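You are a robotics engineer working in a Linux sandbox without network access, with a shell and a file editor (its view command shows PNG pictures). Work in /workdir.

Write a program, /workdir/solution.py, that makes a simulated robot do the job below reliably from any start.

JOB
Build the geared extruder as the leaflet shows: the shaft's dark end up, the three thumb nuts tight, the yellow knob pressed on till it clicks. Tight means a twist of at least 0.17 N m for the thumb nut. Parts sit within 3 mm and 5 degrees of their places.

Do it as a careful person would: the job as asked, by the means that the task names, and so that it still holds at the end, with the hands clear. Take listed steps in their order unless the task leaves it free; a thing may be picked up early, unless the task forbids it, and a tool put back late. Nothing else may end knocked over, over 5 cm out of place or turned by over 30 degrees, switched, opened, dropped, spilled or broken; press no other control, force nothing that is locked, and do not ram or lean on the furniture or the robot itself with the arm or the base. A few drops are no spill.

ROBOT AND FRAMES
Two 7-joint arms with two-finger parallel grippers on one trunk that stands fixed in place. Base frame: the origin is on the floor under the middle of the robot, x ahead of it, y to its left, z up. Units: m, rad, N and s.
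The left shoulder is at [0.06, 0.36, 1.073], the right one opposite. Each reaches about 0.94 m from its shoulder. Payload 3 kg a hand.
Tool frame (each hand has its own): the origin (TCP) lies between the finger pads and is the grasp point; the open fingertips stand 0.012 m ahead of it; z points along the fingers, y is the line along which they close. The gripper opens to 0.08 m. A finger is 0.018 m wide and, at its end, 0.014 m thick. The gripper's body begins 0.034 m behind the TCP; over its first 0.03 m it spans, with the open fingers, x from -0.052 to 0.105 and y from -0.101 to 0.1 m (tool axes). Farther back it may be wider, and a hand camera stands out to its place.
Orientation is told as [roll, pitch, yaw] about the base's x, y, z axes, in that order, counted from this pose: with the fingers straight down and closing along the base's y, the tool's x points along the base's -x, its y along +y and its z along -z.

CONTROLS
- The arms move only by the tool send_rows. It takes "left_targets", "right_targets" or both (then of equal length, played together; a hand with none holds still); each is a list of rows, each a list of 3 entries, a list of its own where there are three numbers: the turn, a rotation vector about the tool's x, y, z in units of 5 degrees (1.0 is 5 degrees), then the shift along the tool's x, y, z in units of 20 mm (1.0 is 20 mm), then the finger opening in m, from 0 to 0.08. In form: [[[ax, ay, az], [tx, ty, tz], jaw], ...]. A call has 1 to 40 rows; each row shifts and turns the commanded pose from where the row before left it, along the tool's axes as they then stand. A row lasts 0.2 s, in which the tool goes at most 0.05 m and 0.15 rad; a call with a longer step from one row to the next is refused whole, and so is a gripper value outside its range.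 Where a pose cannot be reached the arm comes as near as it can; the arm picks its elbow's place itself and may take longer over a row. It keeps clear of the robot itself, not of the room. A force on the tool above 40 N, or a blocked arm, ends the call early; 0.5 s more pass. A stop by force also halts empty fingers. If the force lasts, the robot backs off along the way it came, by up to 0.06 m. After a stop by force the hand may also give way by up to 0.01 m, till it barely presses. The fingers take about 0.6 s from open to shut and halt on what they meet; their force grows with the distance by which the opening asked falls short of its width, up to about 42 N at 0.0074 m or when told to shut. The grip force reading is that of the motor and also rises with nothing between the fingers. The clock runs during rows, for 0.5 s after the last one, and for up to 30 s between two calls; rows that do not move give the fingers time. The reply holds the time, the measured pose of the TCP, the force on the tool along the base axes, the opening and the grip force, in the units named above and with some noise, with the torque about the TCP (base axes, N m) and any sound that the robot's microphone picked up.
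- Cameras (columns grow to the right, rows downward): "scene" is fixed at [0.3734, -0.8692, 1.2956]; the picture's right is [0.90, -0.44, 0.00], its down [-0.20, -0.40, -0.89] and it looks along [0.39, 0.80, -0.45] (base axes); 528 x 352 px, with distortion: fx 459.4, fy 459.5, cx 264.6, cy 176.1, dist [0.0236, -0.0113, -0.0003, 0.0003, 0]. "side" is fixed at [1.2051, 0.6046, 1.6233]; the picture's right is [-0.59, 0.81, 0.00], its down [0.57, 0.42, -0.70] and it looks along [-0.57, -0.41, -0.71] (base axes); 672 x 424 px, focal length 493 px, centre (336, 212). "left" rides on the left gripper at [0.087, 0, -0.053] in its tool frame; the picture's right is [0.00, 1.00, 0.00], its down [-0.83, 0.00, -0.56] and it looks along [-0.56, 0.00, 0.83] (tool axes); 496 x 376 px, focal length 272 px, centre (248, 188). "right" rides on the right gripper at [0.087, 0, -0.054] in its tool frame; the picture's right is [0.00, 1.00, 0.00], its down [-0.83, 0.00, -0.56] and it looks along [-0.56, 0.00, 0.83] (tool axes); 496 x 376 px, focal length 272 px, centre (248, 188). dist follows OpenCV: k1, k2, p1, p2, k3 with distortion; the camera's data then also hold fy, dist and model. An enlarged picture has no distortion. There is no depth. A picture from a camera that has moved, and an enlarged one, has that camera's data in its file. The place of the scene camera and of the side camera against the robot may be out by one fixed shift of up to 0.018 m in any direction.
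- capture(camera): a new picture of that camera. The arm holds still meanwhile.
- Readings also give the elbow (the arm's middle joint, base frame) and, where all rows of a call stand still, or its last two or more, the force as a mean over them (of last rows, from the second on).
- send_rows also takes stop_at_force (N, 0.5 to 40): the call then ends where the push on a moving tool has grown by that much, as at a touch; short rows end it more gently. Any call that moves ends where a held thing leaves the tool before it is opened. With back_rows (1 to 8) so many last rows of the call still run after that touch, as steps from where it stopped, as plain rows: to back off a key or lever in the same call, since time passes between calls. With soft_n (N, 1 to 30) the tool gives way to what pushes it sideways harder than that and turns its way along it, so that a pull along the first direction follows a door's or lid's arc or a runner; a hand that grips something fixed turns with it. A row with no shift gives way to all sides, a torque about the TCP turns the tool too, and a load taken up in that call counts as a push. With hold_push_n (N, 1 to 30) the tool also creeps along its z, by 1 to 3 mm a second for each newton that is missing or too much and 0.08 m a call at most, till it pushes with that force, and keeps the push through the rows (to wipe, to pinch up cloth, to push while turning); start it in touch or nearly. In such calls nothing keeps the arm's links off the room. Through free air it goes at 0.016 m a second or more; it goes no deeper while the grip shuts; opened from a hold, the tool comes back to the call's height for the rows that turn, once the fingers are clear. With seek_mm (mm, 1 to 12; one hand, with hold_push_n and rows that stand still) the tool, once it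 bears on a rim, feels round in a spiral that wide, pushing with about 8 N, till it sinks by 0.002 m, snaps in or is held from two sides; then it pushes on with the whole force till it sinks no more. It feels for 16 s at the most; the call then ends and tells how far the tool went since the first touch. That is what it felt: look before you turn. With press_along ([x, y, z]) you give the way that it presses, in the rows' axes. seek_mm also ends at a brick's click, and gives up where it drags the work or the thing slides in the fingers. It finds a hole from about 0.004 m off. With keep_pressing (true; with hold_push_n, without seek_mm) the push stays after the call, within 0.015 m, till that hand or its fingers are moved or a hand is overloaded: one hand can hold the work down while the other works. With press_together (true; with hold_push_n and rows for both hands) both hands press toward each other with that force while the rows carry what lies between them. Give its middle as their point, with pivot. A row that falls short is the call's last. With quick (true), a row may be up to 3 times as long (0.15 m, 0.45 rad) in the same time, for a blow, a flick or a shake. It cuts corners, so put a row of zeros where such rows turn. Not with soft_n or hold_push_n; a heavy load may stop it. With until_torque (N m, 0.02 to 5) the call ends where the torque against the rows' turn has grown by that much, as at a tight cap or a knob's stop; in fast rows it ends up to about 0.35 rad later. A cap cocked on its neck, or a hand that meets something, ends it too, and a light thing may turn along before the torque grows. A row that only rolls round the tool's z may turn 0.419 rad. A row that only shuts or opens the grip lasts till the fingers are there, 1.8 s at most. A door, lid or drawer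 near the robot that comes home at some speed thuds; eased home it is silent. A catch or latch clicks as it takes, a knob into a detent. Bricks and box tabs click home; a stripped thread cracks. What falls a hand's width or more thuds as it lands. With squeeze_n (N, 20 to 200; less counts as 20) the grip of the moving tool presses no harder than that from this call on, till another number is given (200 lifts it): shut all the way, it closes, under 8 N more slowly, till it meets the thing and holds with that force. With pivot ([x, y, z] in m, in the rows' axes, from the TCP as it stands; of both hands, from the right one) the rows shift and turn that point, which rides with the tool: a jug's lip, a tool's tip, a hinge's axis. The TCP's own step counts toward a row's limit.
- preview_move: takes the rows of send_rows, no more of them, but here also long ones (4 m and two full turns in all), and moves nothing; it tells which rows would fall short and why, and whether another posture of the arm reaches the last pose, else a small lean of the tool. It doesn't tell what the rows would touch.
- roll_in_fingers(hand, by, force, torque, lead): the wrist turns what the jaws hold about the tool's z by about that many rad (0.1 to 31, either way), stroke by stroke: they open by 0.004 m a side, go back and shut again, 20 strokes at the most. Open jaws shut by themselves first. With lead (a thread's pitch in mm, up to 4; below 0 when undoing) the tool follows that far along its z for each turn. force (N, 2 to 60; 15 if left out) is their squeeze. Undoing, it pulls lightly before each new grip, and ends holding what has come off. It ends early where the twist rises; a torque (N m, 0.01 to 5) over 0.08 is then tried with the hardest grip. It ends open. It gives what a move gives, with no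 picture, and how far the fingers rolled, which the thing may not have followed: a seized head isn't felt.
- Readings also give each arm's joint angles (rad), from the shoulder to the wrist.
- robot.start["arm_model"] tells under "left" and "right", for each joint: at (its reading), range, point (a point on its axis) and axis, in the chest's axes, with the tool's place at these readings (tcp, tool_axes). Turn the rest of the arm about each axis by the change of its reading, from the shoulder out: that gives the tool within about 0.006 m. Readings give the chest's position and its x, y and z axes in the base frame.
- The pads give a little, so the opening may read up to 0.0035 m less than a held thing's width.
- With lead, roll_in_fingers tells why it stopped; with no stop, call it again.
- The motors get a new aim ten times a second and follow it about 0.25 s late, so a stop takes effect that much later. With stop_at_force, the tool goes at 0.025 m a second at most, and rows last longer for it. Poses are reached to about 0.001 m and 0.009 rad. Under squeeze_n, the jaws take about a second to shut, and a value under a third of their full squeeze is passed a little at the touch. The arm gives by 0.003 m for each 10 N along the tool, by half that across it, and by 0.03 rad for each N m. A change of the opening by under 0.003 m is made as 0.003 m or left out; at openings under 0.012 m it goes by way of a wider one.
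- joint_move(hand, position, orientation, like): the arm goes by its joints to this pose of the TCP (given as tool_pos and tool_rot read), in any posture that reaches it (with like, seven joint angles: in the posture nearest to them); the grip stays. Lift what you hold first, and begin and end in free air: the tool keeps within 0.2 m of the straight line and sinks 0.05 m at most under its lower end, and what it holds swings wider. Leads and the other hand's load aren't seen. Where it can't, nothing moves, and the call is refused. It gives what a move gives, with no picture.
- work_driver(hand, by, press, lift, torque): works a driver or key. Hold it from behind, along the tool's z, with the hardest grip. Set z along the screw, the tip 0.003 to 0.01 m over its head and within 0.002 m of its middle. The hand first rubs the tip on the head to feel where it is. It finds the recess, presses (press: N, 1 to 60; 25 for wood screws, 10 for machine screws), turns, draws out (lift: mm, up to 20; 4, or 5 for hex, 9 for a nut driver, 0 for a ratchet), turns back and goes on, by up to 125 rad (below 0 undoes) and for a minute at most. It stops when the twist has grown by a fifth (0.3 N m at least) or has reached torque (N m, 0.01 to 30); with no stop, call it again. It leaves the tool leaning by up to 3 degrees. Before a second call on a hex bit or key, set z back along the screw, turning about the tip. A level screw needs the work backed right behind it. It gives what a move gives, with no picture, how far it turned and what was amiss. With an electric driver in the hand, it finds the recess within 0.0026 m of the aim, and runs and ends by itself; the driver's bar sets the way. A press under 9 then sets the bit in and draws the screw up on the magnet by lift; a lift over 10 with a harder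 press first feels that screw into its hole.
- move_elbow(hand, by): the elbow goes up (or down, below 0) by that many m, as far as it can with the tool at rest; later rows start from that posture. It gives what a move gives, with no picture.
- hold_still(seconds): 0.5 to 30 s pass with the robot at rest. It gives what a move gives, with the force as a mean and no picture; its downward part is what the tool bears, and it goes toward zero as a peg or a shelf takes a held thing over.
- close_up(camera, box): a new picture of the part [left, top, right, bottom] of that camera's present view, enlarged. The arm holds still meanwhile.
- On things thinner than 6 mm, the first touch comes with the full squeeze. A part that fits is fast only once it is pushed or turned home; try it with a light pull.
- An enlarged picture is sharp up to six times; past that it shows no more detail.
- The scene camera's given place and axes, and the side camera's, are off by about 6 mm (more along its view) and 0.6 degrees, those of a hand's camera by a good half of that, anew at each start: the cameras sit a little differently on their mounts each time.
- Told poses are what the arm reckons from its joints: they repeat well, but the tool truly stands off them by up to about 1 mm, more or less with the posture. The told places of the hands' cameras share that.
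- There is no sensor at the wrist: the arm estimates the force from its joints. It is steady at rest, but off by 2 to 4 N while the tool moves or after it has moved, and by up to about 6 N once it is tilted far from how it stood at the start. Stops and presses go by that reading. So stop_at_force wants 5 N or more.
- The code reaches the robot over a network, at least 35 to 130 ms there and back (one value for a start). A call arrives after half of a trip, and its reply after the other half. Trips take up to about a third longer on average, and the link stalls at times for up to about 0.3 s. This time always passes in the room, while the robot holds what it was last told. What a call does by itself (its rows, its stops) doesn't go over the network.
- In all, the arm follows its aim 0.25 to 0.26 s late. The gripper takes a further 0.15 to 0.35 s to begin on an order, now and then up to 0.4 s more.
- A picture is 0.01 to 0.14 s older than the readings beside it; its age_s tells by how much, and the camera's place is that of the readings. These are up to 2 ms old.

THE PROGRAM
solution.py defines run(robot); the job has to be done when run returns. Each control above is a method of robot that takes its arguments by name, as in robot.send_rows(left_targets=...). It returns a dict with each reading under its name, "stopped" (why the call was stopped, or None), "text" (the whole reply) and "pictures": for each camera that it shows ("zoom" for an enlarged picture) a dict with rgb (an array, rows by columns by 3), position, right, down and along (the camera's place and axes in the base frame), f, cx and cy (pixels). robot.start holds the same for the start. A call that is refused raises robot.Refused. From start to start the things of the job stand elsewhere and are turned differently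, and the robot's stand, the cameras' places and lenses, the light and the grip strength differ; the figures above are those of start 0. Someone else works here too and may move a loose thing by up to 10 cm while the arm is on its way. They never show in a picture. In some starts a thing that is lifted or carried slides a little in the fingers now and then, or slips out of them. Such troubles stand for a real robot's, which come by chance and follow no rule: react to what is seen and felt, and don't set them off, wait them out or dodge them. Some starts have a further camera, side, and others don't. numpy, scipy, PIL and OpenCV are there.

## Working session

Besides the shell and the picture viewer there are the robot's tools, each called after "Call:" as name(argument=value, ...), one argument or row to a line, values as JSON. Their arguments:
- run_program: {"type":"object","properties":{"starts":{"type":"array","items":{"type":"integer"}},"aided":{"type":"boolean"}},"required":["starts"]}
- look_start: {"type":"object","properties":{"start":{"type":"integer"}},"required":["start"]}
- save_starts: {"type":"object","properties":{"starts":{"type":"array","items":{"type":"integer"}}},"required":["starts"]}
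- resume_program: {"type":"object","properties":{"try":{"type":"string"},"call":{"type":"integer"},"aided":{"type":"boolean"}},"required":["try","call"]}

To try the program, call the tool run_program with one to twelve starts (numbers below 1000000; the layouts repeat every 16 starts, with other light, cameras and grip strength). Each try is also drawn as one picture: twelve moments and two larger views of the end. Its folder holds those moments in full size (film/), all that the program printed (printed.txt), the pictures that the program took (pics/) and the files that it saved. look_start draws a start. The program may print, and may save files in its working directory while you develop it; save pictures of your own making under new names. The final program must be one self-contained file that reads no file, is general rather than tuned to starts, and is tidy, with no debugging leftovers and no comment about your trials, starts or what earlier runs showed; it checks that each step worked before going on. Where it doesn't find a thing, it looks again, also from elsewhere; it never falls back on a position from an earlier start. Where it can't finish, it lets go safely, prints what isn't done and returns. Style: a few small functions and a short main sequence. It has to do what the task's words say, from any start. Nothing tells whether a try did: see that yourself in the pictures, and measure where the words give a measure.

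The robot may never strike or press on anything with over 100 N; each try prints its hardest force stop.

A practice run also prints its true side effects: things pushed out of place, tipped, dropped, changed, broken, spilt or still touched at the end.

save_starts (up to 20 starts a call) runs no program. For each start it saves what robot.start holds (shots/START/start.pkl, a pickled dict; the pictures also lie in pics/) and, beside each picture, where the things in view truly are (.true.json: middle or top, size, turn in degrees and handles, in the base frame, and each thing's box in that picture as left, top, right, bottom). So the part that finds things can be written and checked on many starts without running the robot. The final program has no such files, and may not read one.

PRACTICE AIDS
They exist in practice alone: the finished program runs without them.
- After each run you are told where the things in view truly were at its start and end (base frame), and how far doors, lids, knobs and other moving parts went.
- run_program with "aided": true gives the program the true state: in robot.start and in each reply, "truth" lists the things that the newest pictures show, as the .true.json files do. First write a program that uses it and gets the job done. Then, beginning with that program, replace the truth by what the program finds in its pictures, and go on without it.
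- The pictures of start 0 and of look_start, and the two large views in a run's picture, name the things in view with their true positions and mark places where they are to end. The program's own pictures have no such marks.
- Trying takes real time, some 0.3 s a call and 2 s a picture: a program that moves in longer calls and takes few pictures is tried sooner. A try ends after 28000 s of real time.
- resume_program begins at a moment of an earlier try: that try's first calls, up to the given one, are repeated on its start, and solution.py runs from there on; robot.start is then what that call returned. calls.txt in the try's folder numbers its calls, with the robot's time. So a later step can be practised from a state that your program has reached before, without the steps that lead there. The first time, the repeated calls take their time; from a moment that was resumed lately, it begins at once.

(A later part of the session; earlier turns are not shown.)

```bash
cd /workdir/dev; wc -l *.py; cat geo.py
```

```text
   154 arm.py
   126 bench.py
    44 campaign1.py
    35 campaign2.py
   124 dbg.py
   270 geo.py
    86 kit.py
    66 lib.py
    23 m_base.py
    35 m_fing.py
    32 m_he.py
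    50 m_parts.py
    25 meas.py
    12 ortho.py
   110 plan.py
   142 sight.py
    12 t_dbg.py
    13 t_edge.py
    11 t_ex.py
    26 t_hand.py
    25 t_insp.py
    25 t_loc.py
     9 t_log.py
    10 t_one.py
    36 t_plan.py
    26 t_pose.py
    18 t_scan.py
    22 t_sep.py
    16 t_spots.py
    17 t_surv.py
    11 t_table.py
    30 t_tune.py
    15 t_why.py
    14 truthy.py
   424 work.py
  2094 total
from collections import namedtuple
from functools import cache
from itertools import product

import cv2
import numpy as np
from numpy.linalg import inv, norm
from scipy.spatial.transform import Rotation

MM = 1e-3
X, Y, Z = np.eye(3)


def unit(v):
    return v / (norm(v, axis=-1, keepdims=True) + 1e-12)


def pose(at=(0, 0, 0), turn=(0, 0, 0)):
    T = np.eye(4)
    turn = np.asarray(turn, float)
    T[:3, :3] = turn if turn.ndim == 2 else Rotation.from_rotvec(turn).as_matrix()
    T[:3, 3] = at
    return T


def apply(T, points):
    return points @ T[:3, :3].T + T[:3, 3]


def turn_of(T):
    return Rotation.from_matrix(T[:3, :3]).as_rotvec()


def nudged(T, step):
    return pose(T[:3, 3] + step[:3], Rotation.from_rotvec(step[3:]).as_matrix() @ T[:3, :3])


def gap_between(A, B):
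    return np.r_[B[:3, 3] - A[:3, 3], turn_of(B @ inv(A))]


def ring(n=32, radii=(1,), phases=None):
    phases = np.arange(len(radii)) / len(radii) if phases is None else np.array(phases)
    a = 2 * np.pi * (np.arange(n)[:, None] + phases).ravel() / n
    return np.tile(radii, n)[:, None] * np.c_[np.cos(a), np.sin(a)]


def hull(*discs):
    points = np.vstack([ring(24) * r + (x, y) for x, y, r in discs]).astype(np.float32)
    return cv2.convexHull(points)[:, 0].astype(float)


FACETS = np.vstack([np.c_[ring(24), np.zeros(24)], Z, -Z])


def lathe(profile, outline=ring(), at=(0, 0, 0), turn=(0, 0, 0), solid=True):
    T = pose(np.array(at) * MM, turn)
    local = np.array([np.c_[outline * r, np.full(len(outline), z)] for r, z in profile]) * MM
    V = apply(T, local)
    W = np.roll(V, -1, 1)
    N = unit(np.cross(W[:-1] - V[1:], W[1:] - V[:-1]))
    edges = np.vstack([np.concatenate(e, -1).reshape(-1, 12) for e in (
        (V[1:-1], W[1:-1], N[:-1], N[1:]), (V[:-1], V[1:], np.roll(N, 1, 1), N))])
    normals = FACETS @ T[:3, :3].T
    planes = np.c_[normals, -(V.reshape(-1, 3) @ normals.T).max(0)]
    return edges[np.sum(edges[:, 6:9] * edges[:, 9:], 1) < 0.9999], planes if solid else None


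def tube(r, z0, z1, bore=0, edge=0, lead=0, **place):
    mouth = [(0, z0)] if not bore else [(bore, (z0 + z1) / 2), (bore, z0 + lead), (bore + lead, z0)]
    half = mouth + [(r - edge, z0), (r, z0 + edge)]
    return lathe(list(dict.fromkeys(half + [(a, z0 + z1 - z) for a, z in half[::-1]][:-1])) + [(half[0][0], z0 + z1 - half[0][1])], **place)


def slab(outline, z0, z1, **place):
    middle = outline.mean(0)
    at = np.array(place.pop("at", (0, 0, 0))) + pose(turn=place.get("turn", (0, 0, 0)))[:3, :2] @ middle
    return lathe([(0, z0), (1, z0), (1, z1), (0, z1)], outline - middle, at, **place)


def box(x0, x1, y0, y1, z0, z1, **place):
    return slab(np.array([(x0, y0), (x1, y0), (x1, y1), (x0, y1)], float), z0, z1, **place)


def mark(r, z, side=1, **place):
    return lathe([(r + .01, z), (r, z), (r, z - .01 * side)][::side], solid=False, **place)


def depth_in(planes, points):
    return -(planes[..., :3] @ points.T + planes[..., 3:]).max(1)


def cloud_of(pieces, pitch=5 * MM):
    points = []
    for edges, planes in pieces:
        if planes is not None:
            low, high = edges[:, :3].min(0), edges[:, :3].max(0)
            count = int(norm(edges[:, 3:6] - edges[:, :3], axis=1).max() / (pitch / 3)) + 2
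            top = np.mgrid[low[0]:high[0]:pitch, low[1]:high[1]:pitch, high[2] - 1e-5:high[2]:1].reshape(3, -1).T
            points += [np.linspace(edges[:, :3], edges[:, 3:6], count).reshape(-1, 3), top[depth_in(planes[None], top)[0] > 0]]
    points = np.vstack(points)
    points = points[np.argsort(-points[:, 2] - norm(points[:, :2], axis=1) / 2)]
    return points[np.unique(np.floor(points / (pitch / 2)), axis=0, return_index=True)[1]]


def shape_of(*pieces, spacing=1.0):
    rows = []
    for edges, own in pieces:
        a, b = edges[:, :3], edges[:, 3:6]
        length = norm(b - a, axis=1)
        count = np.ceil(length / (spacing * MM)).astype(int)
        k = np.repeat(np.arange(len(a)), count)
        share = (np.arange(len(k)) - (np.cumsum(count) - count)[k] + .5) / count[k]
        p, n1, n2 = a[k] + (b - a)[k] * share[:, None], edges[k, 6:9], edges[k, 9:]
        keep = np.ones(len(k), bool)
        others = np.array([q for _, q in pieces if q is not None and q is not own])
        if own is not None and len(others):
            u, v, w = ((depth_in(others, p + .2 * MM * unit(d)) > 0).any(0) for d in (n1 - n2, n2 - n1, n1 + n2))
            keep = np.where(np.sum(n1 * n2, 1) > .8, ~w, (w == (u | v)) & ~(u & v))
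        rows.append(np.c_[p, unit(b - a)[k], n1, n2, length[k] / count[k] / MM][keep])
    return Shape(np.vstack(rows), np.array([p for _, p in pieces if p is not None]))


def joined(members):
    rows = [np.c_[apply(T, s.points), s.tangents @ T[:3, :3].T, s.n1 @ T[:3, :3].T, s.n2 @ T[:3, :3].T, s.weights] for s, T in members]
    return Shape(np.vstack(rows), np.vstack([s.planes @ inv(T) for s, T in members]))


class Shape:
    def __init__(self, rows, planes):
        self.planes = planes
        self.points, self.tangents, self.n1, self.n2 = np.split(rows[:, :12], 4, 1)
        self.weights = rows[:, 12]
        self.sharp = np.sum(self.n1 * self.n2, 1) < .8
        self.middle = (self.points.min(0) + self.points.max(0)) / 2
        self.radius = norm(self.points - self.middle, axis=1).max()

    def hides(self, points, eye, grow):
        start = (self.planes[..., :3] @ points.T + self.planes[..., 3:] - grow).astype(np.float32)
        end = (self.planes[..., :3] @ eye + self.planes[..., 3] - grow).astype(np.float32)[..., None]
        t = start / (start - end + 1e-12)
        enter = np.where(start > 0, np.where(end > 0, 2, t), 0).max(1)
        leave = np.where(end > 0, t, 1).min(1)
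        return (enter < leave).any(0)

    def seen_from(self, eye):
        ray = eye - self.points
        f1, f2 = np.sum(ray * self.n1, 1) > 0, np.sum(ray * self.n2, 1) > 0
        k = np.flatnonzero((f1 != f2) | (self.sharp & f1))
        return k[~self.hides(self.points[k], eye, -.9 * MM)]


def distinct(pixels):
    pixels = np.rint(pixels).astype(np.int32)
    _, first, back = np.unique(pixels @ (1, 2 ** 20), return_index=True, return_inverse=True)
    return pixels[first], back


class View:
    def __init__(self, picture, T):
        self.rgb, self.T, self.f = picture["rgb"], T, picture["f"]
        self.centre = np.array([picture["cx"], picture["cy"]]) - .5
        self.log = cv2.GaussianBlur(np.log(self.rgb.astype(np.float32) + 20), (0, 0), .8)
        self.blockers, self.grains = [], {}

    def project(self, points):
        q = apply(inv(self.T), points)
        return self.centre + self.f * q[..., :2] / np.maximum(q[..., 2:], MM)

    def holds(self, uv, margin=3):
        return np.all((uv >= margin) & (uv < np.array(self.rgb.shape[1::-1]) - 1 - margin), -1)

    def outline(self, shape, T, others=()):
        eye = self.T[:3, 3]
        k = shape.seen_from(apply(inv(T), eye))
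        k = k[self.holds(self.project(apply(T, shape.points[k])))]
        for other, S in [*(b for b in self.blockers if b[0] is not shape), *others]:
            k = k[~other.hides(apply(inv(S) @ T, shape.points[k]), apply(inv(S), eye), .4 * MM)]
        points = apply(T, shape.points[k])
        uv = self.project(points)
        along = self.project(points + MM * shape.tangents[k] @ T[:3, :3].T) - uv
        return k, uv, unit(along), shape.weights[k] * norm(along, axis=1) * norm(points - eye, axis=1) / (self.f * MM)

    def colours(self, shape, T):
        eye, middle = self.T[:3, 3], apply(T, shape.middle)
        behind = middle + shape.radius * (unit(middle - eye) + grid((1, 1, 0), .08) @ self.T[:3, :3].T)
        uv = self.project(behind)
        u, v = np.rint(uv[shape.hides(apply(inv(T), behind), apply(inv(T), eye), -.7 * MM) & self.holds(uv)]).astype(int).T
        return self.log[v, u]

    def grain(self, shrink):
        if shrink not in self.grains:
            small = cv2.blur(self.log, (shrink | 1, shrink | 1))[::shrink, ::shrink]
            small = cv2.GaussianBlur(small, (0, 0), .7)
            slope = (cv2.Sobel(small, -1, 1, 0) + 1j * cv2.Sobel(small, -1, 0, 1)) / 8
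            self.grains[shrink] = np.pad((slope ** 2).sum(2) / ((abs(slope) ** 2).sum(2) + .04 ** 2), 1).astype(np.complex64)
        return self.grains[shrink]

    def match(self, shape, T, shifts, blur, others=()):
        _, uv, along, weight = self.outline(shape, T, others)
        middle = apply(T, shape.middle)
        shrink = max(1, round(blur * self.f / norm(middle - self.T[:3, 3])))
        grain = self.grain(shrink)
        cells, cell = distinct(uv / shrink)
        moves, move = distinct((self.project(middle + shifts) - self.project(middle)) / shrink)
        template = np.zeros(len(cells), np.complex64)
        np.add.at(template, cell, weight * (along @ (1, -1j)) ** 2)
        column, row = ((moves[:, k, None] + cells[:, k] + 1).clip(0, grain.shape[1 - k] - 1) for k in range(2))
        return -(grain.take(row * grain.shape[1] + column) @ template).real[move], weight.sum()

    def edges_across(self, uv, along, reach):
        across = np.c_[-along[:, 1], along[:, 0]]
        s = np.arange(-reach - 4, reach + 5)
        line = uv[:, None] + s[:, None] * across[:, None]
        grids = [(line + t * along[:, None]).astype(np.float32) for t in (-2, 0, 2)]
        strip = sum(cv2.remap(self.log, g, None, cv2.INTER_LINEAR, borderMode=cv2.BORDER_REPLICATE) for g in grids) / 3
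        g = norm(strip[:, 2:] - strip[:, :-2], axis=2)
        left, mid, right = g[:, 2:-4], g[:, 3:-3], g[:, 4:-2]
        peak = (mid > left) & (mid >= right)
        offset = s[4:-4] + np.where(peak, .5 * (right - left) / (2 * mid - left - right + 1e-9), 0)
        height = mid - np.minimum(g[:, :-6], g[:, 6:])
        return across, offset, peak * height ** 2 / (height ** 2 + .055 ** 2) * (height > .025)


def normal_terms(view, shape, T, blur, others=()):
    k, uv, along, weight = view.outline(shape, T, others)
    if len(k) < 5:
        return np.zeros((0, 7)), np.zeros(0), np.zeros(0), 0, 0
    points = apply(T, shape.points[k])
    q = apply(inv(view.T), points)
    scale = view.f / q[:, 2]
    sigma = max(1., blur * np.median(scale))
    across, offset, strength = view.edges_across(uv, along, int(2.5 * sigma + 1))
    share = strength * np.exp(-.5 * (offset / sigma) ** 2)
    mass = share.sum(1)
    miss = (share * offset).sum(1) / (mass + 1e-9) / scale
    normal = np.c_[across, -np.sum(across * q[:, :2], 1) / q[:, 2]] @ view.T[:3, :3].T
    swelling = np.sum(normal * (points - apply(T, shape.middle)), 1) / shape.radius
    J = np.c_[normal, np.cross(points - T[:3, 3], normal), swelling]
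    w = weight * mass / (mass + .3) / (sigma / scale + .3 * MM) ** 2
    facing = weight * (across @ ring(12)[:6].T).T ** 4
    weakest = np.min(facing @ share.max(1) / (facing.sum(1) + 1e-9))
    return J, miss, w, weakest * weight.sum(), weight.sum()


def fit(views, shape, T, spread, blurs, others=(), anchor=None):
    prior = T if anchor is None else pose(anchor, T[:3, :3])
    for blur in blurs:
        gap = np.r_[gap_between(T, prior), 0]
        A = np.diag(np.maximum(np.r_[np.repeat(spread, 6 // len(spread)), .15 * MM], abs(gap) / 2) ** -2.)
        b, found, total = A @ gap, 0, 0
        for view in views:
            J, miss, w, hit, length = normal_terms(view, shape, T, blur * MM, others)
            A, b = A + J.T @ (J * w[:, None]), b + J.T @ (w * miss)
            found, total = found + hit, total + length
        T = nudged(T, np.linalg.solve(A, b)[:6])
    return T, found / (total + 1e-9)


def grid(reach, step):
    axes = [np.arange(-int(r / step), int(r / step) + 1) * step for r in reach]
    return np.stack(np.meshgrid(*axes), -1).reshape(-1, 3)


def ranked(views, shape, guesses, reach, blur, others=()):
    shifts, found = grid(reach, blur), []
    for T in guesses:
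        hits, length = map(sum, zip(*(view.match(shape, T, shifts, blur, others) for view in views)))
        found.append((hits.max() / np.sqrt(length + 10), pose(shifts[hits.argmax()]) @ T))
    return sorted(found, key=lambda item: -item[0])
```

```bash
cd /workdir/dev; cat arm.py kit.py
```

```text
from geo import *
from dbg import note  #D

UPPER_ARM, FOREARM, FOREARM_BEND, WRIST_OFFSET, WRIST_HEIGHT = .3266, .3928, .2116, .088, .207
FINGERS_DOWN = np.diag([-1., 1., -1., 1.])
FINGERTIP = 12.4 * MM
STILL = [[0, 0, 0], [0, 0, 0]]
FINGER = [(9, 14.2, -6.5, 12.4), (9.5, 17.5, -12, -6.5), (10, 21.5, -18, -12), (11, 27, -34, -18)]
BODY = [(-17.5, 17.5, -102, 102, -55, -33.8), (-30, 30, -102, 102, -110, -55), (-52, -28, -18, 18, -85, -44.5),
        (0, 70, -17, 17, -110, -60), (70, 112, -22, 22, -90, -50), (-55, 55, -55, 55, -260, -105)]


def dot(a, b):
    return np.sum(a * b, -1, keepdims=True)


def camera_pose(picture):
    axes = np.c_[picture["right"], picture["down"], picture["along"]]
    return pose(picture["position"], Rotation.from_matrix(axes).as_matrix())


def hand_boxes(jaw):
    w = jaw / 2 / MM
    finger = [(-x, x, w, w + y, z0, z1) for x, y, z0, z1 in FINGER]
    return np.array(finger + BODY).reshape(-1, 3, 2) * MM


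def hand_corners(jaw):
    corners = np.array([c for spans in hand_boxes(jaw) for c in product(*spans)])
    return np.vstack([corners, corners * (1, -1, 1)])


def hand_clearance(tools, jaw, points, enough=.01):
    lowest = (tools[:, 2, :3] @ hand_corners(jaw).T + tools[:, 2, 3:]).min()
    points = points[points[:, 2] > lowest - enough].astype(np.float32)
    back = inv(tools).astype(np.float32)
    x, y, z = (back[:, k, :3] @ points.T + back[:, k, 3:] for k in range(3))
    y, gap = abs(y), np.full(len(tools), enough)
    for (x0, x1), (y0, y1), (z0, z1) in hand_boxes(jaw).tolist():
        outside = np.maximum(np.maximum(abs(x - (x0 + x1) / 2) - (x1 - x0) / 2, abs(y - (y0 + y1) / 2) - (y1 - y0) / 2),
                             abs(z - (z0 + z1) / 2) - (z1 - z0) / 2)
        gap = np.minimum(gap, outside.min(1, initial=enough))
    return gap


class Arm:
    def __init__(self, robot, name):
        self.robot, self.name, self.reading = robot, name, robot.start
        self.side = 1 if name == "left" else -1
        self.shoulder = np.add(robot.start["chest position"], robot.start["arm_model"][name]["point"][0])
        self.jaw = float(min(.08, self.width))
        self.lens = robot.start["pictures"][name]
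        self.mount = inv(self.tool) @ camera_pose(self.lens)
        self.trim, self.aim = np.eye(4), self.tool

    @property
    def tool(self):
        turn = Rotation.from_euler("xyz", self.reading[self.name + "_tool_rot"]).as_matrix()
        return pose(self.reading[self.name + "_tool_pos"], turn) @ FINGERS_DOWN

    @property
    def width(self):
        return self.reading[self.name + "_width"]

    def call(self, control, **args):
        reply = getattr(self.robot, control)(**args)
        if self.name + "_tool_pos" in reply:
            self.reading = reply
        return reply

    def wrist(self, at, axis):
        centre = at - WRIST_HEIGHT * axis
        forearm = centre - self.shoulder
        for _ in range(4):
            back = unit(dot(forearm, axis) * axis - forearm)
            span = centre + WRIST_OFFSET * back - self.shoulder
            d = norm(span, axis=-1, keepdims=True)
            dip = np.arccos(np.clip((d * d + FOREARM ** 2 - UPPER_ARM ** 2) / (2 * d * FOREARM), -1, 1)) + FOREARM_BEND
            forearm = np.cos(dip) * span / d + np.sin(dip) * unit(dot(span / d, Z) * span / d - Z)
        return back, d[..., 0], np.arctan2(-dot(forearm, back), dot(forearm, axis))[..., 0]

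    def posture(self, T):
        back, stretch, bend = self.wrist(T[..., :3, 3], T[..., :3, 2])
        spin = self.side * np.arctan2(dot(back, T[..., :3, 1]), dot(back, T[..., :3, 0]))[..., 0]
        return stretch, bend, (spin + 3.93) % (2 * np.pi) - 3.93

    def strain(self, T):
        stretch, bend, spin = self.posture(T)
        over = np.array([(stretch - .68) / .027, (.55 - bend) / .27, (abs(spin + .785) - 2.1) / .4]).clip(0)
        return np.where(over.max(0) < 1, (over ** 2).sum(0), np.inf)

    def posed(self, at, axis, spin):
        axis = unit(axis)
        back = self.wrist(np.asarray(at, float), axis)[0]
        return pose(at, np.c_[back, np.cross(axis, back), axis]) @ pose(turn=-self.side * spin * Z)

    def path(self, A, B, step):
        spins = self.posture(np.array([A, B]))[2]
        gap = gap_between(A, B)
        count = max(norm(gap[:3]) / step, np.hypot(spins[1] - spins[0], norm(B[:3, 2] - A[:3, 2])) / min(.4, 5 * step))
        shares = np.linspace(0, 1, int(count) + 2)[1:]
        if norm(gap[3:]) < .5:
            return [nudged(A, s * gap) for s in shares]
        return [self.posed(A[:3, 3] + s * (B - A)[:3, 3], A[:3, 2] + s * (B - A)[:3, 2], spins[0] + s * (spins[1] - spins[0])) for s in shares]

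    def rows(self, poses, stretch=1):
        rows = []
        for T in poses:
            step = gap_between(self.aim, T)
            count = int(max(norm(step[:3]) / .048, norm(step[3:]) / .145) / stretch) + 1
            for _ in range(count):
                shift, turn = step.reshape(2, 3) @ self.aim[:3, :3] / count
                rows.append([(turn / np.radians(5)).tolist(), (shift / .02).tolist(), self.jaw])
                self.aim = nudged(self.aim, step / count)
        return rows

    def send(self, rows, steer=True, **options):
        for k in range(0, len(rows), 40):
            stopped = self.call("send_rows", **{self.name + "_targets": rows[k:k + 40]}, **options)["stopped"]
            if stopped:
                break
        error = gap_between(self.aim, self.tool)
        astray = "hold_push_n" in options or norm(error[:3]) > .002 or norm(error[3:]) > .02
        self.aim = nudged(self.aim, error * (1 if stopped or astray and steer else .4 * steer * any(row[:2] != STILL for row in rows)))
        return stopped

    def move(self, *goals, step=.04, **options):
        ends = [self.aim, *goals]
        return self.send(self.rows([T for A, B in zip(ends, goals) for T in self.path(A, B, step)]), **options)

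    def press(self, force, poses=None):
        down = (-self.aim[2, :3]).tolist()
        return self.send(self.rows(poses or [self.aim] * 3), hold_push_n=force, press_along=down)

    def shove(self, force, depth=.045):
        way = -Z - .15 * unit((self.aim[:3, 3] - self.shoulder) * (1, 1, 0))
        poses = [pose(way * d) @ self.aim for d in np.arange(2 * MM, depth, 2 * MM)]
        return self.send(self.rows(poses), stop_at_force=force)

    def wait(self, rows=2, **options):
        return self.send([STILL + [self.jaw]] * rows, **options)

    def grip(self, jaw, **options):
        self.jaw = float(np.clip(jaw, 0, .08))
        return self.wait(1, **options)

    def picture(self, points):
        height, width = self.lens["rgb"].shape[:2]
        size = np.array([width, height])
        uv = View(self.lens, self.tool @ self.mount @ self.trim).project(points)
        half = size / 2 * np.clip((np.ptp(uv, axis=0) / size).max(), 1 / 6, 1)
        middle = np.clip((uv.min(0) + uv.max(0)) / 2, half, size - half)
        box = [int(round(v)) for v in (*(middle - half), *(middle + half))]
        return self.call("close_up", camera=self.name, box=box)["pictures"]["zoom"]
from geo import *

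POSTS = [(24, 28), (24, -28), (-62, 0)]
POST_TOP, SHAFT_TOP, BOARD_TOP, TABLE_TOP = 52.7, 56, -49, -58
Grip = namedtuple("Grip", "x y bottom top width heading")


def rotations(count):
    return np.array([pose(turn=2 * np.pi * k / count * Z) for k in range(count)])


class Kind:
    def __init__(self, name, tint, *pieces, grips=(), count=1, spins=48, reversible=False, mirrors=False):
        self.name, self.tint, self.count = name, np.array(tint), count
        self.tint_spread = (.24 if mirrors else .13, .13 + .15 * tint[1], .4)
        self.shape, self.grips = shape_of(*pieces), [Grip(*grip) for grip in grips]
        self.spins, self.reversible = rotations(spins), reversible
        self.phases = rotations(4 * spins)[:4 if 1 < spins < 48 else 1]
        self.height = self.shape.points[:, 2].max()
        self.cloud = cloud_of(pieces)
        if len(self.phases) > 1:
            rim = pieces[0][0][:, :3] / MM
            pieces = tube(norm(rim[:, :2], axis=1).mean(), rim[:, 2].min(), rim[:, 2].max()), *pieces[1:]
        self.rough = shape_of(*pieces, spacing=2)
        leans = np.radians(range(0, 91 if reversible else 181 if spins > 1 else 360, 15))
        self.attitudes = np.vstack([rotations(max(1, round(24 * np.sin(a))) if spins > 1 else 24) @ self.resting(pose(turn=a * Y)) for a in leans])
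        foot = norm(self.shape.points[self.shape.points[:, 2] < .3 * MM, :2], axis=1).max() if spins > 1 else 0
        self.tipping = np.arctan(foot / (.6 * self.height))

    def resting(self, T):
        return pose(-np.r_[apply(T, self.shape.middle)[:2], apply(T, self.shape.points)[:, 2].min()]) @ T

    def likeness(self, colours):
        tint = colours @ np.array([[1, 0, 0], [-1, 1, 1], [0, -1, 0]], np.float32)
        return np.exp(-.5 * np.sum(((tint - self.tint) / self.tint_spread) ** 2, -1))


def lobed(n, r, depth):
    return ring(n, r - depth * np.sin(np.pi * np.arange(0, 48, n) / 48) ** 2)


def toothed(n, tip, root):
    return ring(n, (root, tip, tip, root), (-.32, -.1, .1, .32))


def stud(r, z0, z1, edge, at):
    return lathe([(0, z0), (r, z0), (r, z1 - edge), (r - edge, z1), (0, z1)], ring(16), at=(*at, 0))


def cover_arm(x, y):
    return slab(hull((3, 0, 9), (np.hypot(x, y), 0, 9)), 0, 9, turn=np.arctan2(y, x) * Z), mark(3.3, 9, at=(x, y, 0))


def idler_end(side):
    outlet = dict(at=(-16, 0, 22.6), turn=-side * np.pi / 2 * X)
    return (tube(6.95, 0, 36.6, 3.3, lead=.8, at=(0, 28 * side, 0)), box(-20.9, -3, 28 * side - 4.9, 28 * side + 4.9, 17, 27.6),
            slab(ring(6, phases=[.5]) * 4.2, 32.9, 37.1, **outlet), tube(2.75, 37.1, 39.9, **outlet))


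BASE = Kind("base", (-.62, 0, 4.9), slab(hull(*[(x, y, 10) for x, y in POSTS], (-57, 22, 0), (-57, -22, 0)), -9, 0), mark(11.2, 0),
            *[stud(2.8, 0, POST_TOP, 1, at) for at in POSTS], tube(5.1, 0, 1, at=(-35, 0, 0)), stud(2.5, 1, 21, .8, (-35, 0)), spins=1)
BEARING = Kind("bearing", (.35, .11, 4.5), tube(11, 0, 7, 4.15, .25, .6), mark(5.8, 7), mark(9.3, 7), mark(5.8, 0, -1), mark(9.3, 0, -1),
               grips=[(0, 0, 0, 7, 22, 0)], count=3, reversible=True)
SHAFT = Kind("shaft", (.03, .14, 4.2), tube(3.9, 0, 62, edge=.9), mark(3.92, 54), grips=[(0, 0, 30, 62, 7.8, 0)], mirrors=True)
GEAR = Kind("large gear", (.58, .56, 4.6), slab(toothed(35, 27.4, 24.5), 0, 8.2), tube(9.8, 8.2, 16, 4.1, lead=.8),
            grips=[(0, 0, 8.2, 16, 19.6, 0), (0, 0, 0, 8.2, 54.6, 0)], spins=35)
PINION = Kind("pinion", (.19, .88, 4.6), slab(toothed(11, 9.7, 6.9), 0, 8.2), tube(7, 8.2, 18, 2.7, lead=.7), grips=[(0, 0, 8.2, 18, 14, a) for a in (0, 11, 22)], spins=11)
ROLLER = Kind("brass roller", (.24, .7, 4.4), tube(7, 0, 11, 4.15, lead=.9), grips=[(0, 0, 0, 11, 14, 0)], reversible=True)
SLEEVE = Kind("nylon sleeve", (.08, .12, 4.8), tube(7, 0, 8, 4.1, lead=.9), grips=[(0, 0, 0, 8, 14, 0)], reversible=True)
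SPACER = Kind("long spacer", (.05, .13, 4.6), tube(7, 0, 36.6, 3.3, lead=.8), grips=[(0, 0, 0, 36.6, 14, 0)], reversible=True, mirrors=True)
IDLER = Kind("idler bridge", (.55, .5, 4.55), box(-6.9, 6, -23, 23, 12, 16.6), tube(6, 16.6, 18.4, at=(-4.3, 0, 0)), stud(3.9, 18.4, 27.9, 1, (-4.3, 0)),
             *idler_end(1), *idler_end(-1), spins=1,
             grips=[(0, 0, 0, 36.6, 69.9, a) for a in (0, 180)] + [(0, y, 0, 36.6, 13.9, a) for y in (28, -28) for a in range(0, 360, 30)])
COVER = Kind("cover", (-.62, 0, 4.95), tube(17, 0, 9), mark(11.2, 9), *[piece for at in POSTS for piece in cover_arm(*at)], spins=1,
             grips=[(*unit(np.array(at)) * 31, 0, 9, 18, np.degrees(np.arctan2(at[1], at[0])) + a) for at in POSTS for a in (0, 180)])
NUT = Kind("thumb nut", (.05, .08, 3.95), slab(lobed(12, 12, 1), 4.9, 13.9), tube(6.9, 0, 4.9), mark(4.6, 13.9), grips=[(0, 0, 4.9, 13.9, 23.4, 15)], count=3, spins=12)
KNOB = Kind("knob", (.18, .92, 4.95), slab(lobed(8, 13.55, 1.95), 8, 17), tube(8, 0, 8), grips=[(0, 0, 8, 17, 25.2, 22.5)], spins=8)
KINDS = [COVER, GEAR, IDLER, KNOB, BEARING, NUT, PINION, ROLLER, SLEEVE, SHAFT, SPACER]

HOLDERS = [(-140, -50, 7, 6), (-200, -50, 7, 6), (-260, -50, 7, 6), (-320, -50, 10, 16), (-310, 60, 6, 6), (-310, 5, 6, 6), (-225, 25, 12, 6),
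           (-145, 15, 6, 6), (110, 18, 3, 8), (110, -38, 3, 8), (175, -50, 3, 8)]
BOARD = box(-362, 338, -106, 124, TABLE_TOP, BOARD_TOP)
JIG = [BOARD, box(-57, -13, -22, 22, BOARD_TOP, -9), box(171, 180, 26, 54, BOARD_TOP, BOARD_TOP + 10), box(243, 253, 5, 75, BOARD_TOP, BOARD_TOP + 10),
       *[tube(r, BOARD_TOP, BOARD_TOP + h, at=(x, y, 0)) for x, y, r, h in HOLDERS],
       *[tube(3, BOARD_TOP, BOARD_TOP + 12, at=(x, y, 0)) for x, y, _, _ in HOLDERS], *[tube(6, BOARD_TOP, -9, at=(*at, 0)) for at in POSTS[:2]]]
JIG_CLOUD, FIXTURES = cloud_of(JIG), [shape_of(piece, spacing=50) for piece in JIG[1:]]
```

```bash
cd /workdir/dev; cat plan.py bench.py
```

```text
from arm import *
from kit import *

GAP, LEAFLET = 1.8 * MM, .16
PITCHES = np.radians([0, 180] + [sign * a for a in (4, 8, 12, 16, 22, 29, 36, 44, 52, *range(62, 175, 11)) for sign in (1, -1)])
DEPTHS = (1.5, 2.7, 3.4, 4.2, 5.3, 7, 8.3, 9.5, 11, 13, 15, 18, 25)
FLIP = pose(turn=np.pi * X)
Grasp = namedtuple("Grasp", "cost tool width")
Plan = namedtuple("Plan", "cost arm grasp start goal")


def raised(T, height):
    return pose(height * Z) @ T


def turned(T, angle, about):
    return pose(about, angle * Z) @ pose(-about) @ T


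def tilt_of(T):
    return np.arccos(np.clip(T[..., 2, 2], -1, 1))


def crowding(gap):
    return np.where(gap > .7 * MM, (2 * MM / np.maximum(gap, .1 * MM)) ** 2, np.inf)


def grip_top(grip):
    return pose(np.array([grip.x, grip.y, grip.top]) * MM, np.radians(grip.heading) * Z)


@cache
def grasps_of(kind, grip, pitch):
    top, lean = grip_top(grip), pose(turn=pitch * Y) @ FINGERS_DOWN @ pose(-FINGERTIP * Z)
    shifts = product(np.arange(-7.5, 8, 2.5), [0], 9 * abs(np.sin(pitch)) - np.array(DEPTHS))
    tools = top @ np.array([pose(np.array(shift) * MM) for shift in shifts]) @ lean
    line = apply(top, -np.arange(.125, grip.top - grip.bottom, .25)[:, None] * Z * MM)
    found = []
    for tool, gap in zip(tools, hand_clearance(tools, grip.width * MM + 2 * GAP, kind.cloud)):
        across, _, along = apply(inv(tool), line).T / MM
        held = (abs(across) < 8.5) & (along > -5) & (along < 12.4)
        if held.sum() >= 11 and along[held].min() < 10:
            cover = (18 / held.sum()) ** 2 + (2 / (12.4 - along[held].min())) ** 2 + (across[held].mean() / 7) ** 2
            lever = norm(apply(inv(tool), kind.shape.middle)[:2]) / .02
            found.append(Grasp(float(cover + crowding(gap) / 2 + lever), tool, grip.width * MM))
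    return sorted(found, key=lambda grasp: grasp.cost)


def alike(kind, T):
    poses = T @ kind.spins
    return np.vstack([poses, poses @ pose(kind.height * Z) @ FLIP]) if kind.reversible else poses


class Room:
    def __init__(self, board, things, near):
        points = np.vstack([apply(board, JIG_CLOUD), *[apply(t.T, t.kind.cloud) for t in things]])
        distance = norm(points[:, :2] - near[:2], axis=1)
        self.board, self.points = board, points[(distance < .06) | (distance < .2) & (np.arange(len(points)) % 3 == 0)]

    def clearance(self, tools, jaw, enough=.008):
        local = inv(self.board) @ tools
        x, y, z = (local[:, :3, :3] @ hand_corners(jaw).T + local[:, :3, 3:]).transpose(1, 0, 2)
        height = z - TABLE_TOP * MM
        leaflet = np.where(height < .32, LEAFLET + .4 * height - y, 1)
        return np.minimum(hand_clearance(tools, jaw, self.points, enough), np.min([height, leaflet, .65 - abs(x)], (0, 2)))

    def cheapest(self, tools, jaw, costs, limit):
        order = np.argsort(costs)
        best, choice = limit, None
        for k in np.array_split(order, len(order) // 12 + 1):
            k = k[costs[k] < best]
            total = costs[k] + crowding(self.clearance(tools[k], jaw)) if len(k) else []
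            for j in np.argsort(total):
                way_out = np.array([raised(tools[k[j]], h) for h in (.005, .012, .025, .04, .06)])
                if total[j] < best and self.clearance(way_out, jaw).min() > .7 * MM:
                    best, choice = total[j], k[j]
        return best, choice


def effort(arm, tools, lean=.6, twist=0):
    costs = ((np.pi - tilt_of(tools)) / lean) ** 2 + (tools[:, 2, 1] / .15) ** 2
    fair = (tools[:, 2, 2] < -.45) & (abs(tools[:, 2, 1]) < .45)
    if fair.any():
        twisted = tools[fair]
        twisted[:, :3, :3] = pose(turn=twist * Z)[:3, :3] @ twisted[:, :3, :3]
        costs[fair] += arm.strain(np.array([tools[fair], raised(tools[fair], .06), twisted])).max(0)
    return np.where(fair, costs, np.inf)


def best_plan(arms, kind, starts, here, goals, goal_costs, there, twist=0, limit=40):
    def efforts(arm, tool):
        return effort(arm, starts @ tool, .75), goal_costs + effort(arm, goals @ tool, .55, twist)

    ways = []
    for grip, pitch, arm in product(kind.grips, PITCHES, arms):
        picks, places = efforts(arm, grip_top(grip) @ pose(turn=pitch * Y) @ FINGERS_DOWN @ pose(-.01 * Z))
        ways.append((picks.min() + places.min(), arm, grip, pitch))
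    best = Plan(limit, None, None, None, None)
    for least, arm, grip, pitch in sorted(ways, key=lambda way: way[0]):
        for grasp in grasps_of(kind, grip, pitch) if least < best.cost else ():
            jaw, spare = grasp.width + 2 * GAP, best.cost - grasp.cost
            if least >= spare:
                break
            picks, places = efforts(arm, grasp.tool)
            pick_cost, start = here.cheapest(starts @ grasp.tool, jaw, picks, spare - places.min())
            if start is not None:
                place_cost, goal = there.cheapest(goals @ grasp.tool, jaw, places, spare - pick_cost)
                if goal is not None:
                    best = Plan(grasp.cost + pick_cost + place_cost, arm, grasp, starts[start], goals[goal])
    return best if best.arm else None
from plan import *
from scipy.optimize import least_squares
from dbg import trace  #D

CUBE = np.array(list(product((-1, 1), repeat=3)))
COARSE = (4, 4, 3, 3, 2, 2, 1, 1, 1, .5, .5, .5, .25, .25, .25, .12, .12)
FINE = COARSE[5:]
LEANS = np.array([pose(turn=a * Z) @ pose(turn=p * Y) @ FINGERS_DOWN for a, p in product(np.radians(range(0, 360, 15)), np.radians(range(-20, 56, 5)))])
JOLTS = [pose(side * .8 * MM * axis) for axis in (X, Y, Z) for side in (1, -1)]
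Hold = namedtuple("Hold", "arm thing offset width")


class Trouble(Exception):
    pass


class Thing:
    def __init__(self, kind, T):
        self.kind, self.T, self.seated = kind, T, False

    @property
    def middle(self):
        return apply(self.T, self.kind.shape.middle)

    def extent(self, margin):
        return (apply(self.T, self.kind.cloud[::7])[:, None] + margin * CUBE).reshape(-1, 3)


@cache
def fingers(jaw):
    return shape_of(*[box(*(spans * [[1], [side], [1]] / MM).ravel()) for spans in hand_boxes(jaw)[:len(FINGER) + 1] for side in (1, -1)], spacing=50)


def lookouts(arm, target, distance):
    tools = LEANS.copy()
    cameras = tools @ arm.mount
    tools[:, :3, 3] = target - distance * cameras[:, :3, 2] - cameras[:, :3, 3]
    return tools[arm.strain(tools) < np.inf]


class Bench:
    def __init__(self, robot):
        self.arms = [Arm(robot, "left"), Arm(robot, "right")]
        self.base, self.heading, self.hold, self.things, self.decoys = None, None, None, [], []

    @property
    def board(self):
        return self.base.T if self.heading is None else pose(self.base.T[:3, 3], self.heading)

    def missing(self, kind):
        return kind.count - sum(t.kind is kind for t in self.things)

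    def room(self, near, without=None):
        return Room(self.board, [t for t in [self.base, *self.things] if t is not without], near)

    def neighbours(self, thing):
        shapes = [(t.kind.shape, t.T) for t in [self.base, *self.things] if t is not thing] + [(shape, self.board) for shape in FIXTURES]
        return [(shape, T) for shape, T in shapes if norm(apply(T, shape.middle) - thing.middle) < 1.5 * shape.radius + thing.kind.shape.radius]

    def move_base(self, T):
        for thing in self.things:
            if thing.seated:
                thing.T = T @ inv(self.base.T) @ thing.T
        self.base.T = T

    def travel(self, arm, goal):
        for other in self.arms:
            if other is not arm:
                self.park(other)
        self.travel_alone(arm, goal)

    def park(self, arm):
        if abs(arm.tool[1, 3]) < .4 or arm.tool[0, 3] > .6:
            self.travel_alone(arm, arm.posed([.5, .45 * arm.side, 1.02], -Z, arm.posture(arm.tool)[2]))

    def travel_alone(self, arm, goal):
        points = hand_corners(arm.jaw)
        if self.hold and self.hold.arm is arm:
            points = np.vstack([points, apply(self.hold.offset, self.hold.thing.kind.cloud)])
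        floor = self.base.T[2, 3] + .09 if self.base else .9
        way = [raised(T, max(0, floor - apply(T, points)[:, 2].min())) for T in [arm.aim, *arm.path(arm.aim, goal, .06)]]
        rise, drop = (arm.path(A, B, .04) if norm(A - B) > .005 else [] for A, B in ((arm.aim, way[0]), (way[-1], goal)))
        stopped = arm.send(arm.rows(rise + way + way[-1:] * bool(drop) + drop + [goal] * 3, 3), quick=True)
        if stopped:
            raise Trouble(stopped)

    def view(self, arm, points):
        picture = arm.picture(points)
        view = View(picture, camera_pose(picture) @ arm.trim)
        view.tool = camera_pose(picture) @ inv(arm.mount)
        view.blockers = [(fingers(arm.width), view.tool)]
        return view

    def measure(self, thing, views, spread, blurs=FINE, reach=(0, 0, 0), guesses=None):
        others = self.neighbours(thing) if thing is not self.base else ()
        guesses = [T @ phase for T in guesses or [thing.T] for phase in thing.kind.phases]
        starts = ranked(views, thing.kind.shape, guesses, reach, .6 * MM, others)[:3]
        T, score = max((fit(views, thing.kind.shape, T, spread, blurs, others) for _, T in starts), key=lambda found: found[1])
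        trace(thing, views, T, score, others)  #D
        return T, score

    def calibrate(self, arm):
        tools = lookouts(arm, self.base.middle, .2)
        tools = tools[(self.room(self.base.middle).clearance(tools, .08, .03) > .025) & ((tools @ arm.mount)[:, 2, 2] < -.7)]
        chosen = [tools[np.argmin(arm.posture(tools)[2])]]
        while len(chosen) < 5:
            apart = np.min([norm((tools - T)[:, :3, 0], axis=1) + 2 * norm((tools - T)[:, :3, 2], axis=1) for T in chosen], 0)
            chosen.append(tools[np.argmax(apart - .2 * arm.strain(tools))])
        chosen.sort(key=lambda T: arm.posture(T)[2], reverse=bool(arm.posture(arm.tool)[2] > -.8))
        sights = []
        for tool in chosen:
            self.travel(arm, tool)
            view = self.view(arm, self.base.extent(.006))
            T, score = self.measure(self.base, [view], (.006, .03), COARSE)
            if score > .5:
                sights.append((view.T, inv(view.T) @ T))

        def misses(x):
            seen = [camera @ pose(x[:3], x[3:6]) @ base for camera, base in sights]
            mean = nudged(self.base.T, x[6:])
            return np.concatenate([np.r_[(T - mean)[:3, 3] / .0005, turn_of(T @ inv(mean)) / .002] for T in seen] + [x[:3] / .003, x[3:6] / .006])

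        x = least_squares(misses, np.zeros(12), x_scale=MM, loss="soft_l1").x
        print('  calibration', arm.name, x[:3] / MM, np.degrees(x[3:6]), 'base', x[6:9] / MM, np.degrees(x[9:]), 'rms', misses(x)[:-6].reshape(-1, 6).std(0) * np.repeat([.5, .115], 3))  #D
        arm.trim = arm.trim @ pose(x[:3], x[3:6])
        self.move_base(nudged(self.base.T, x[6:]))
```

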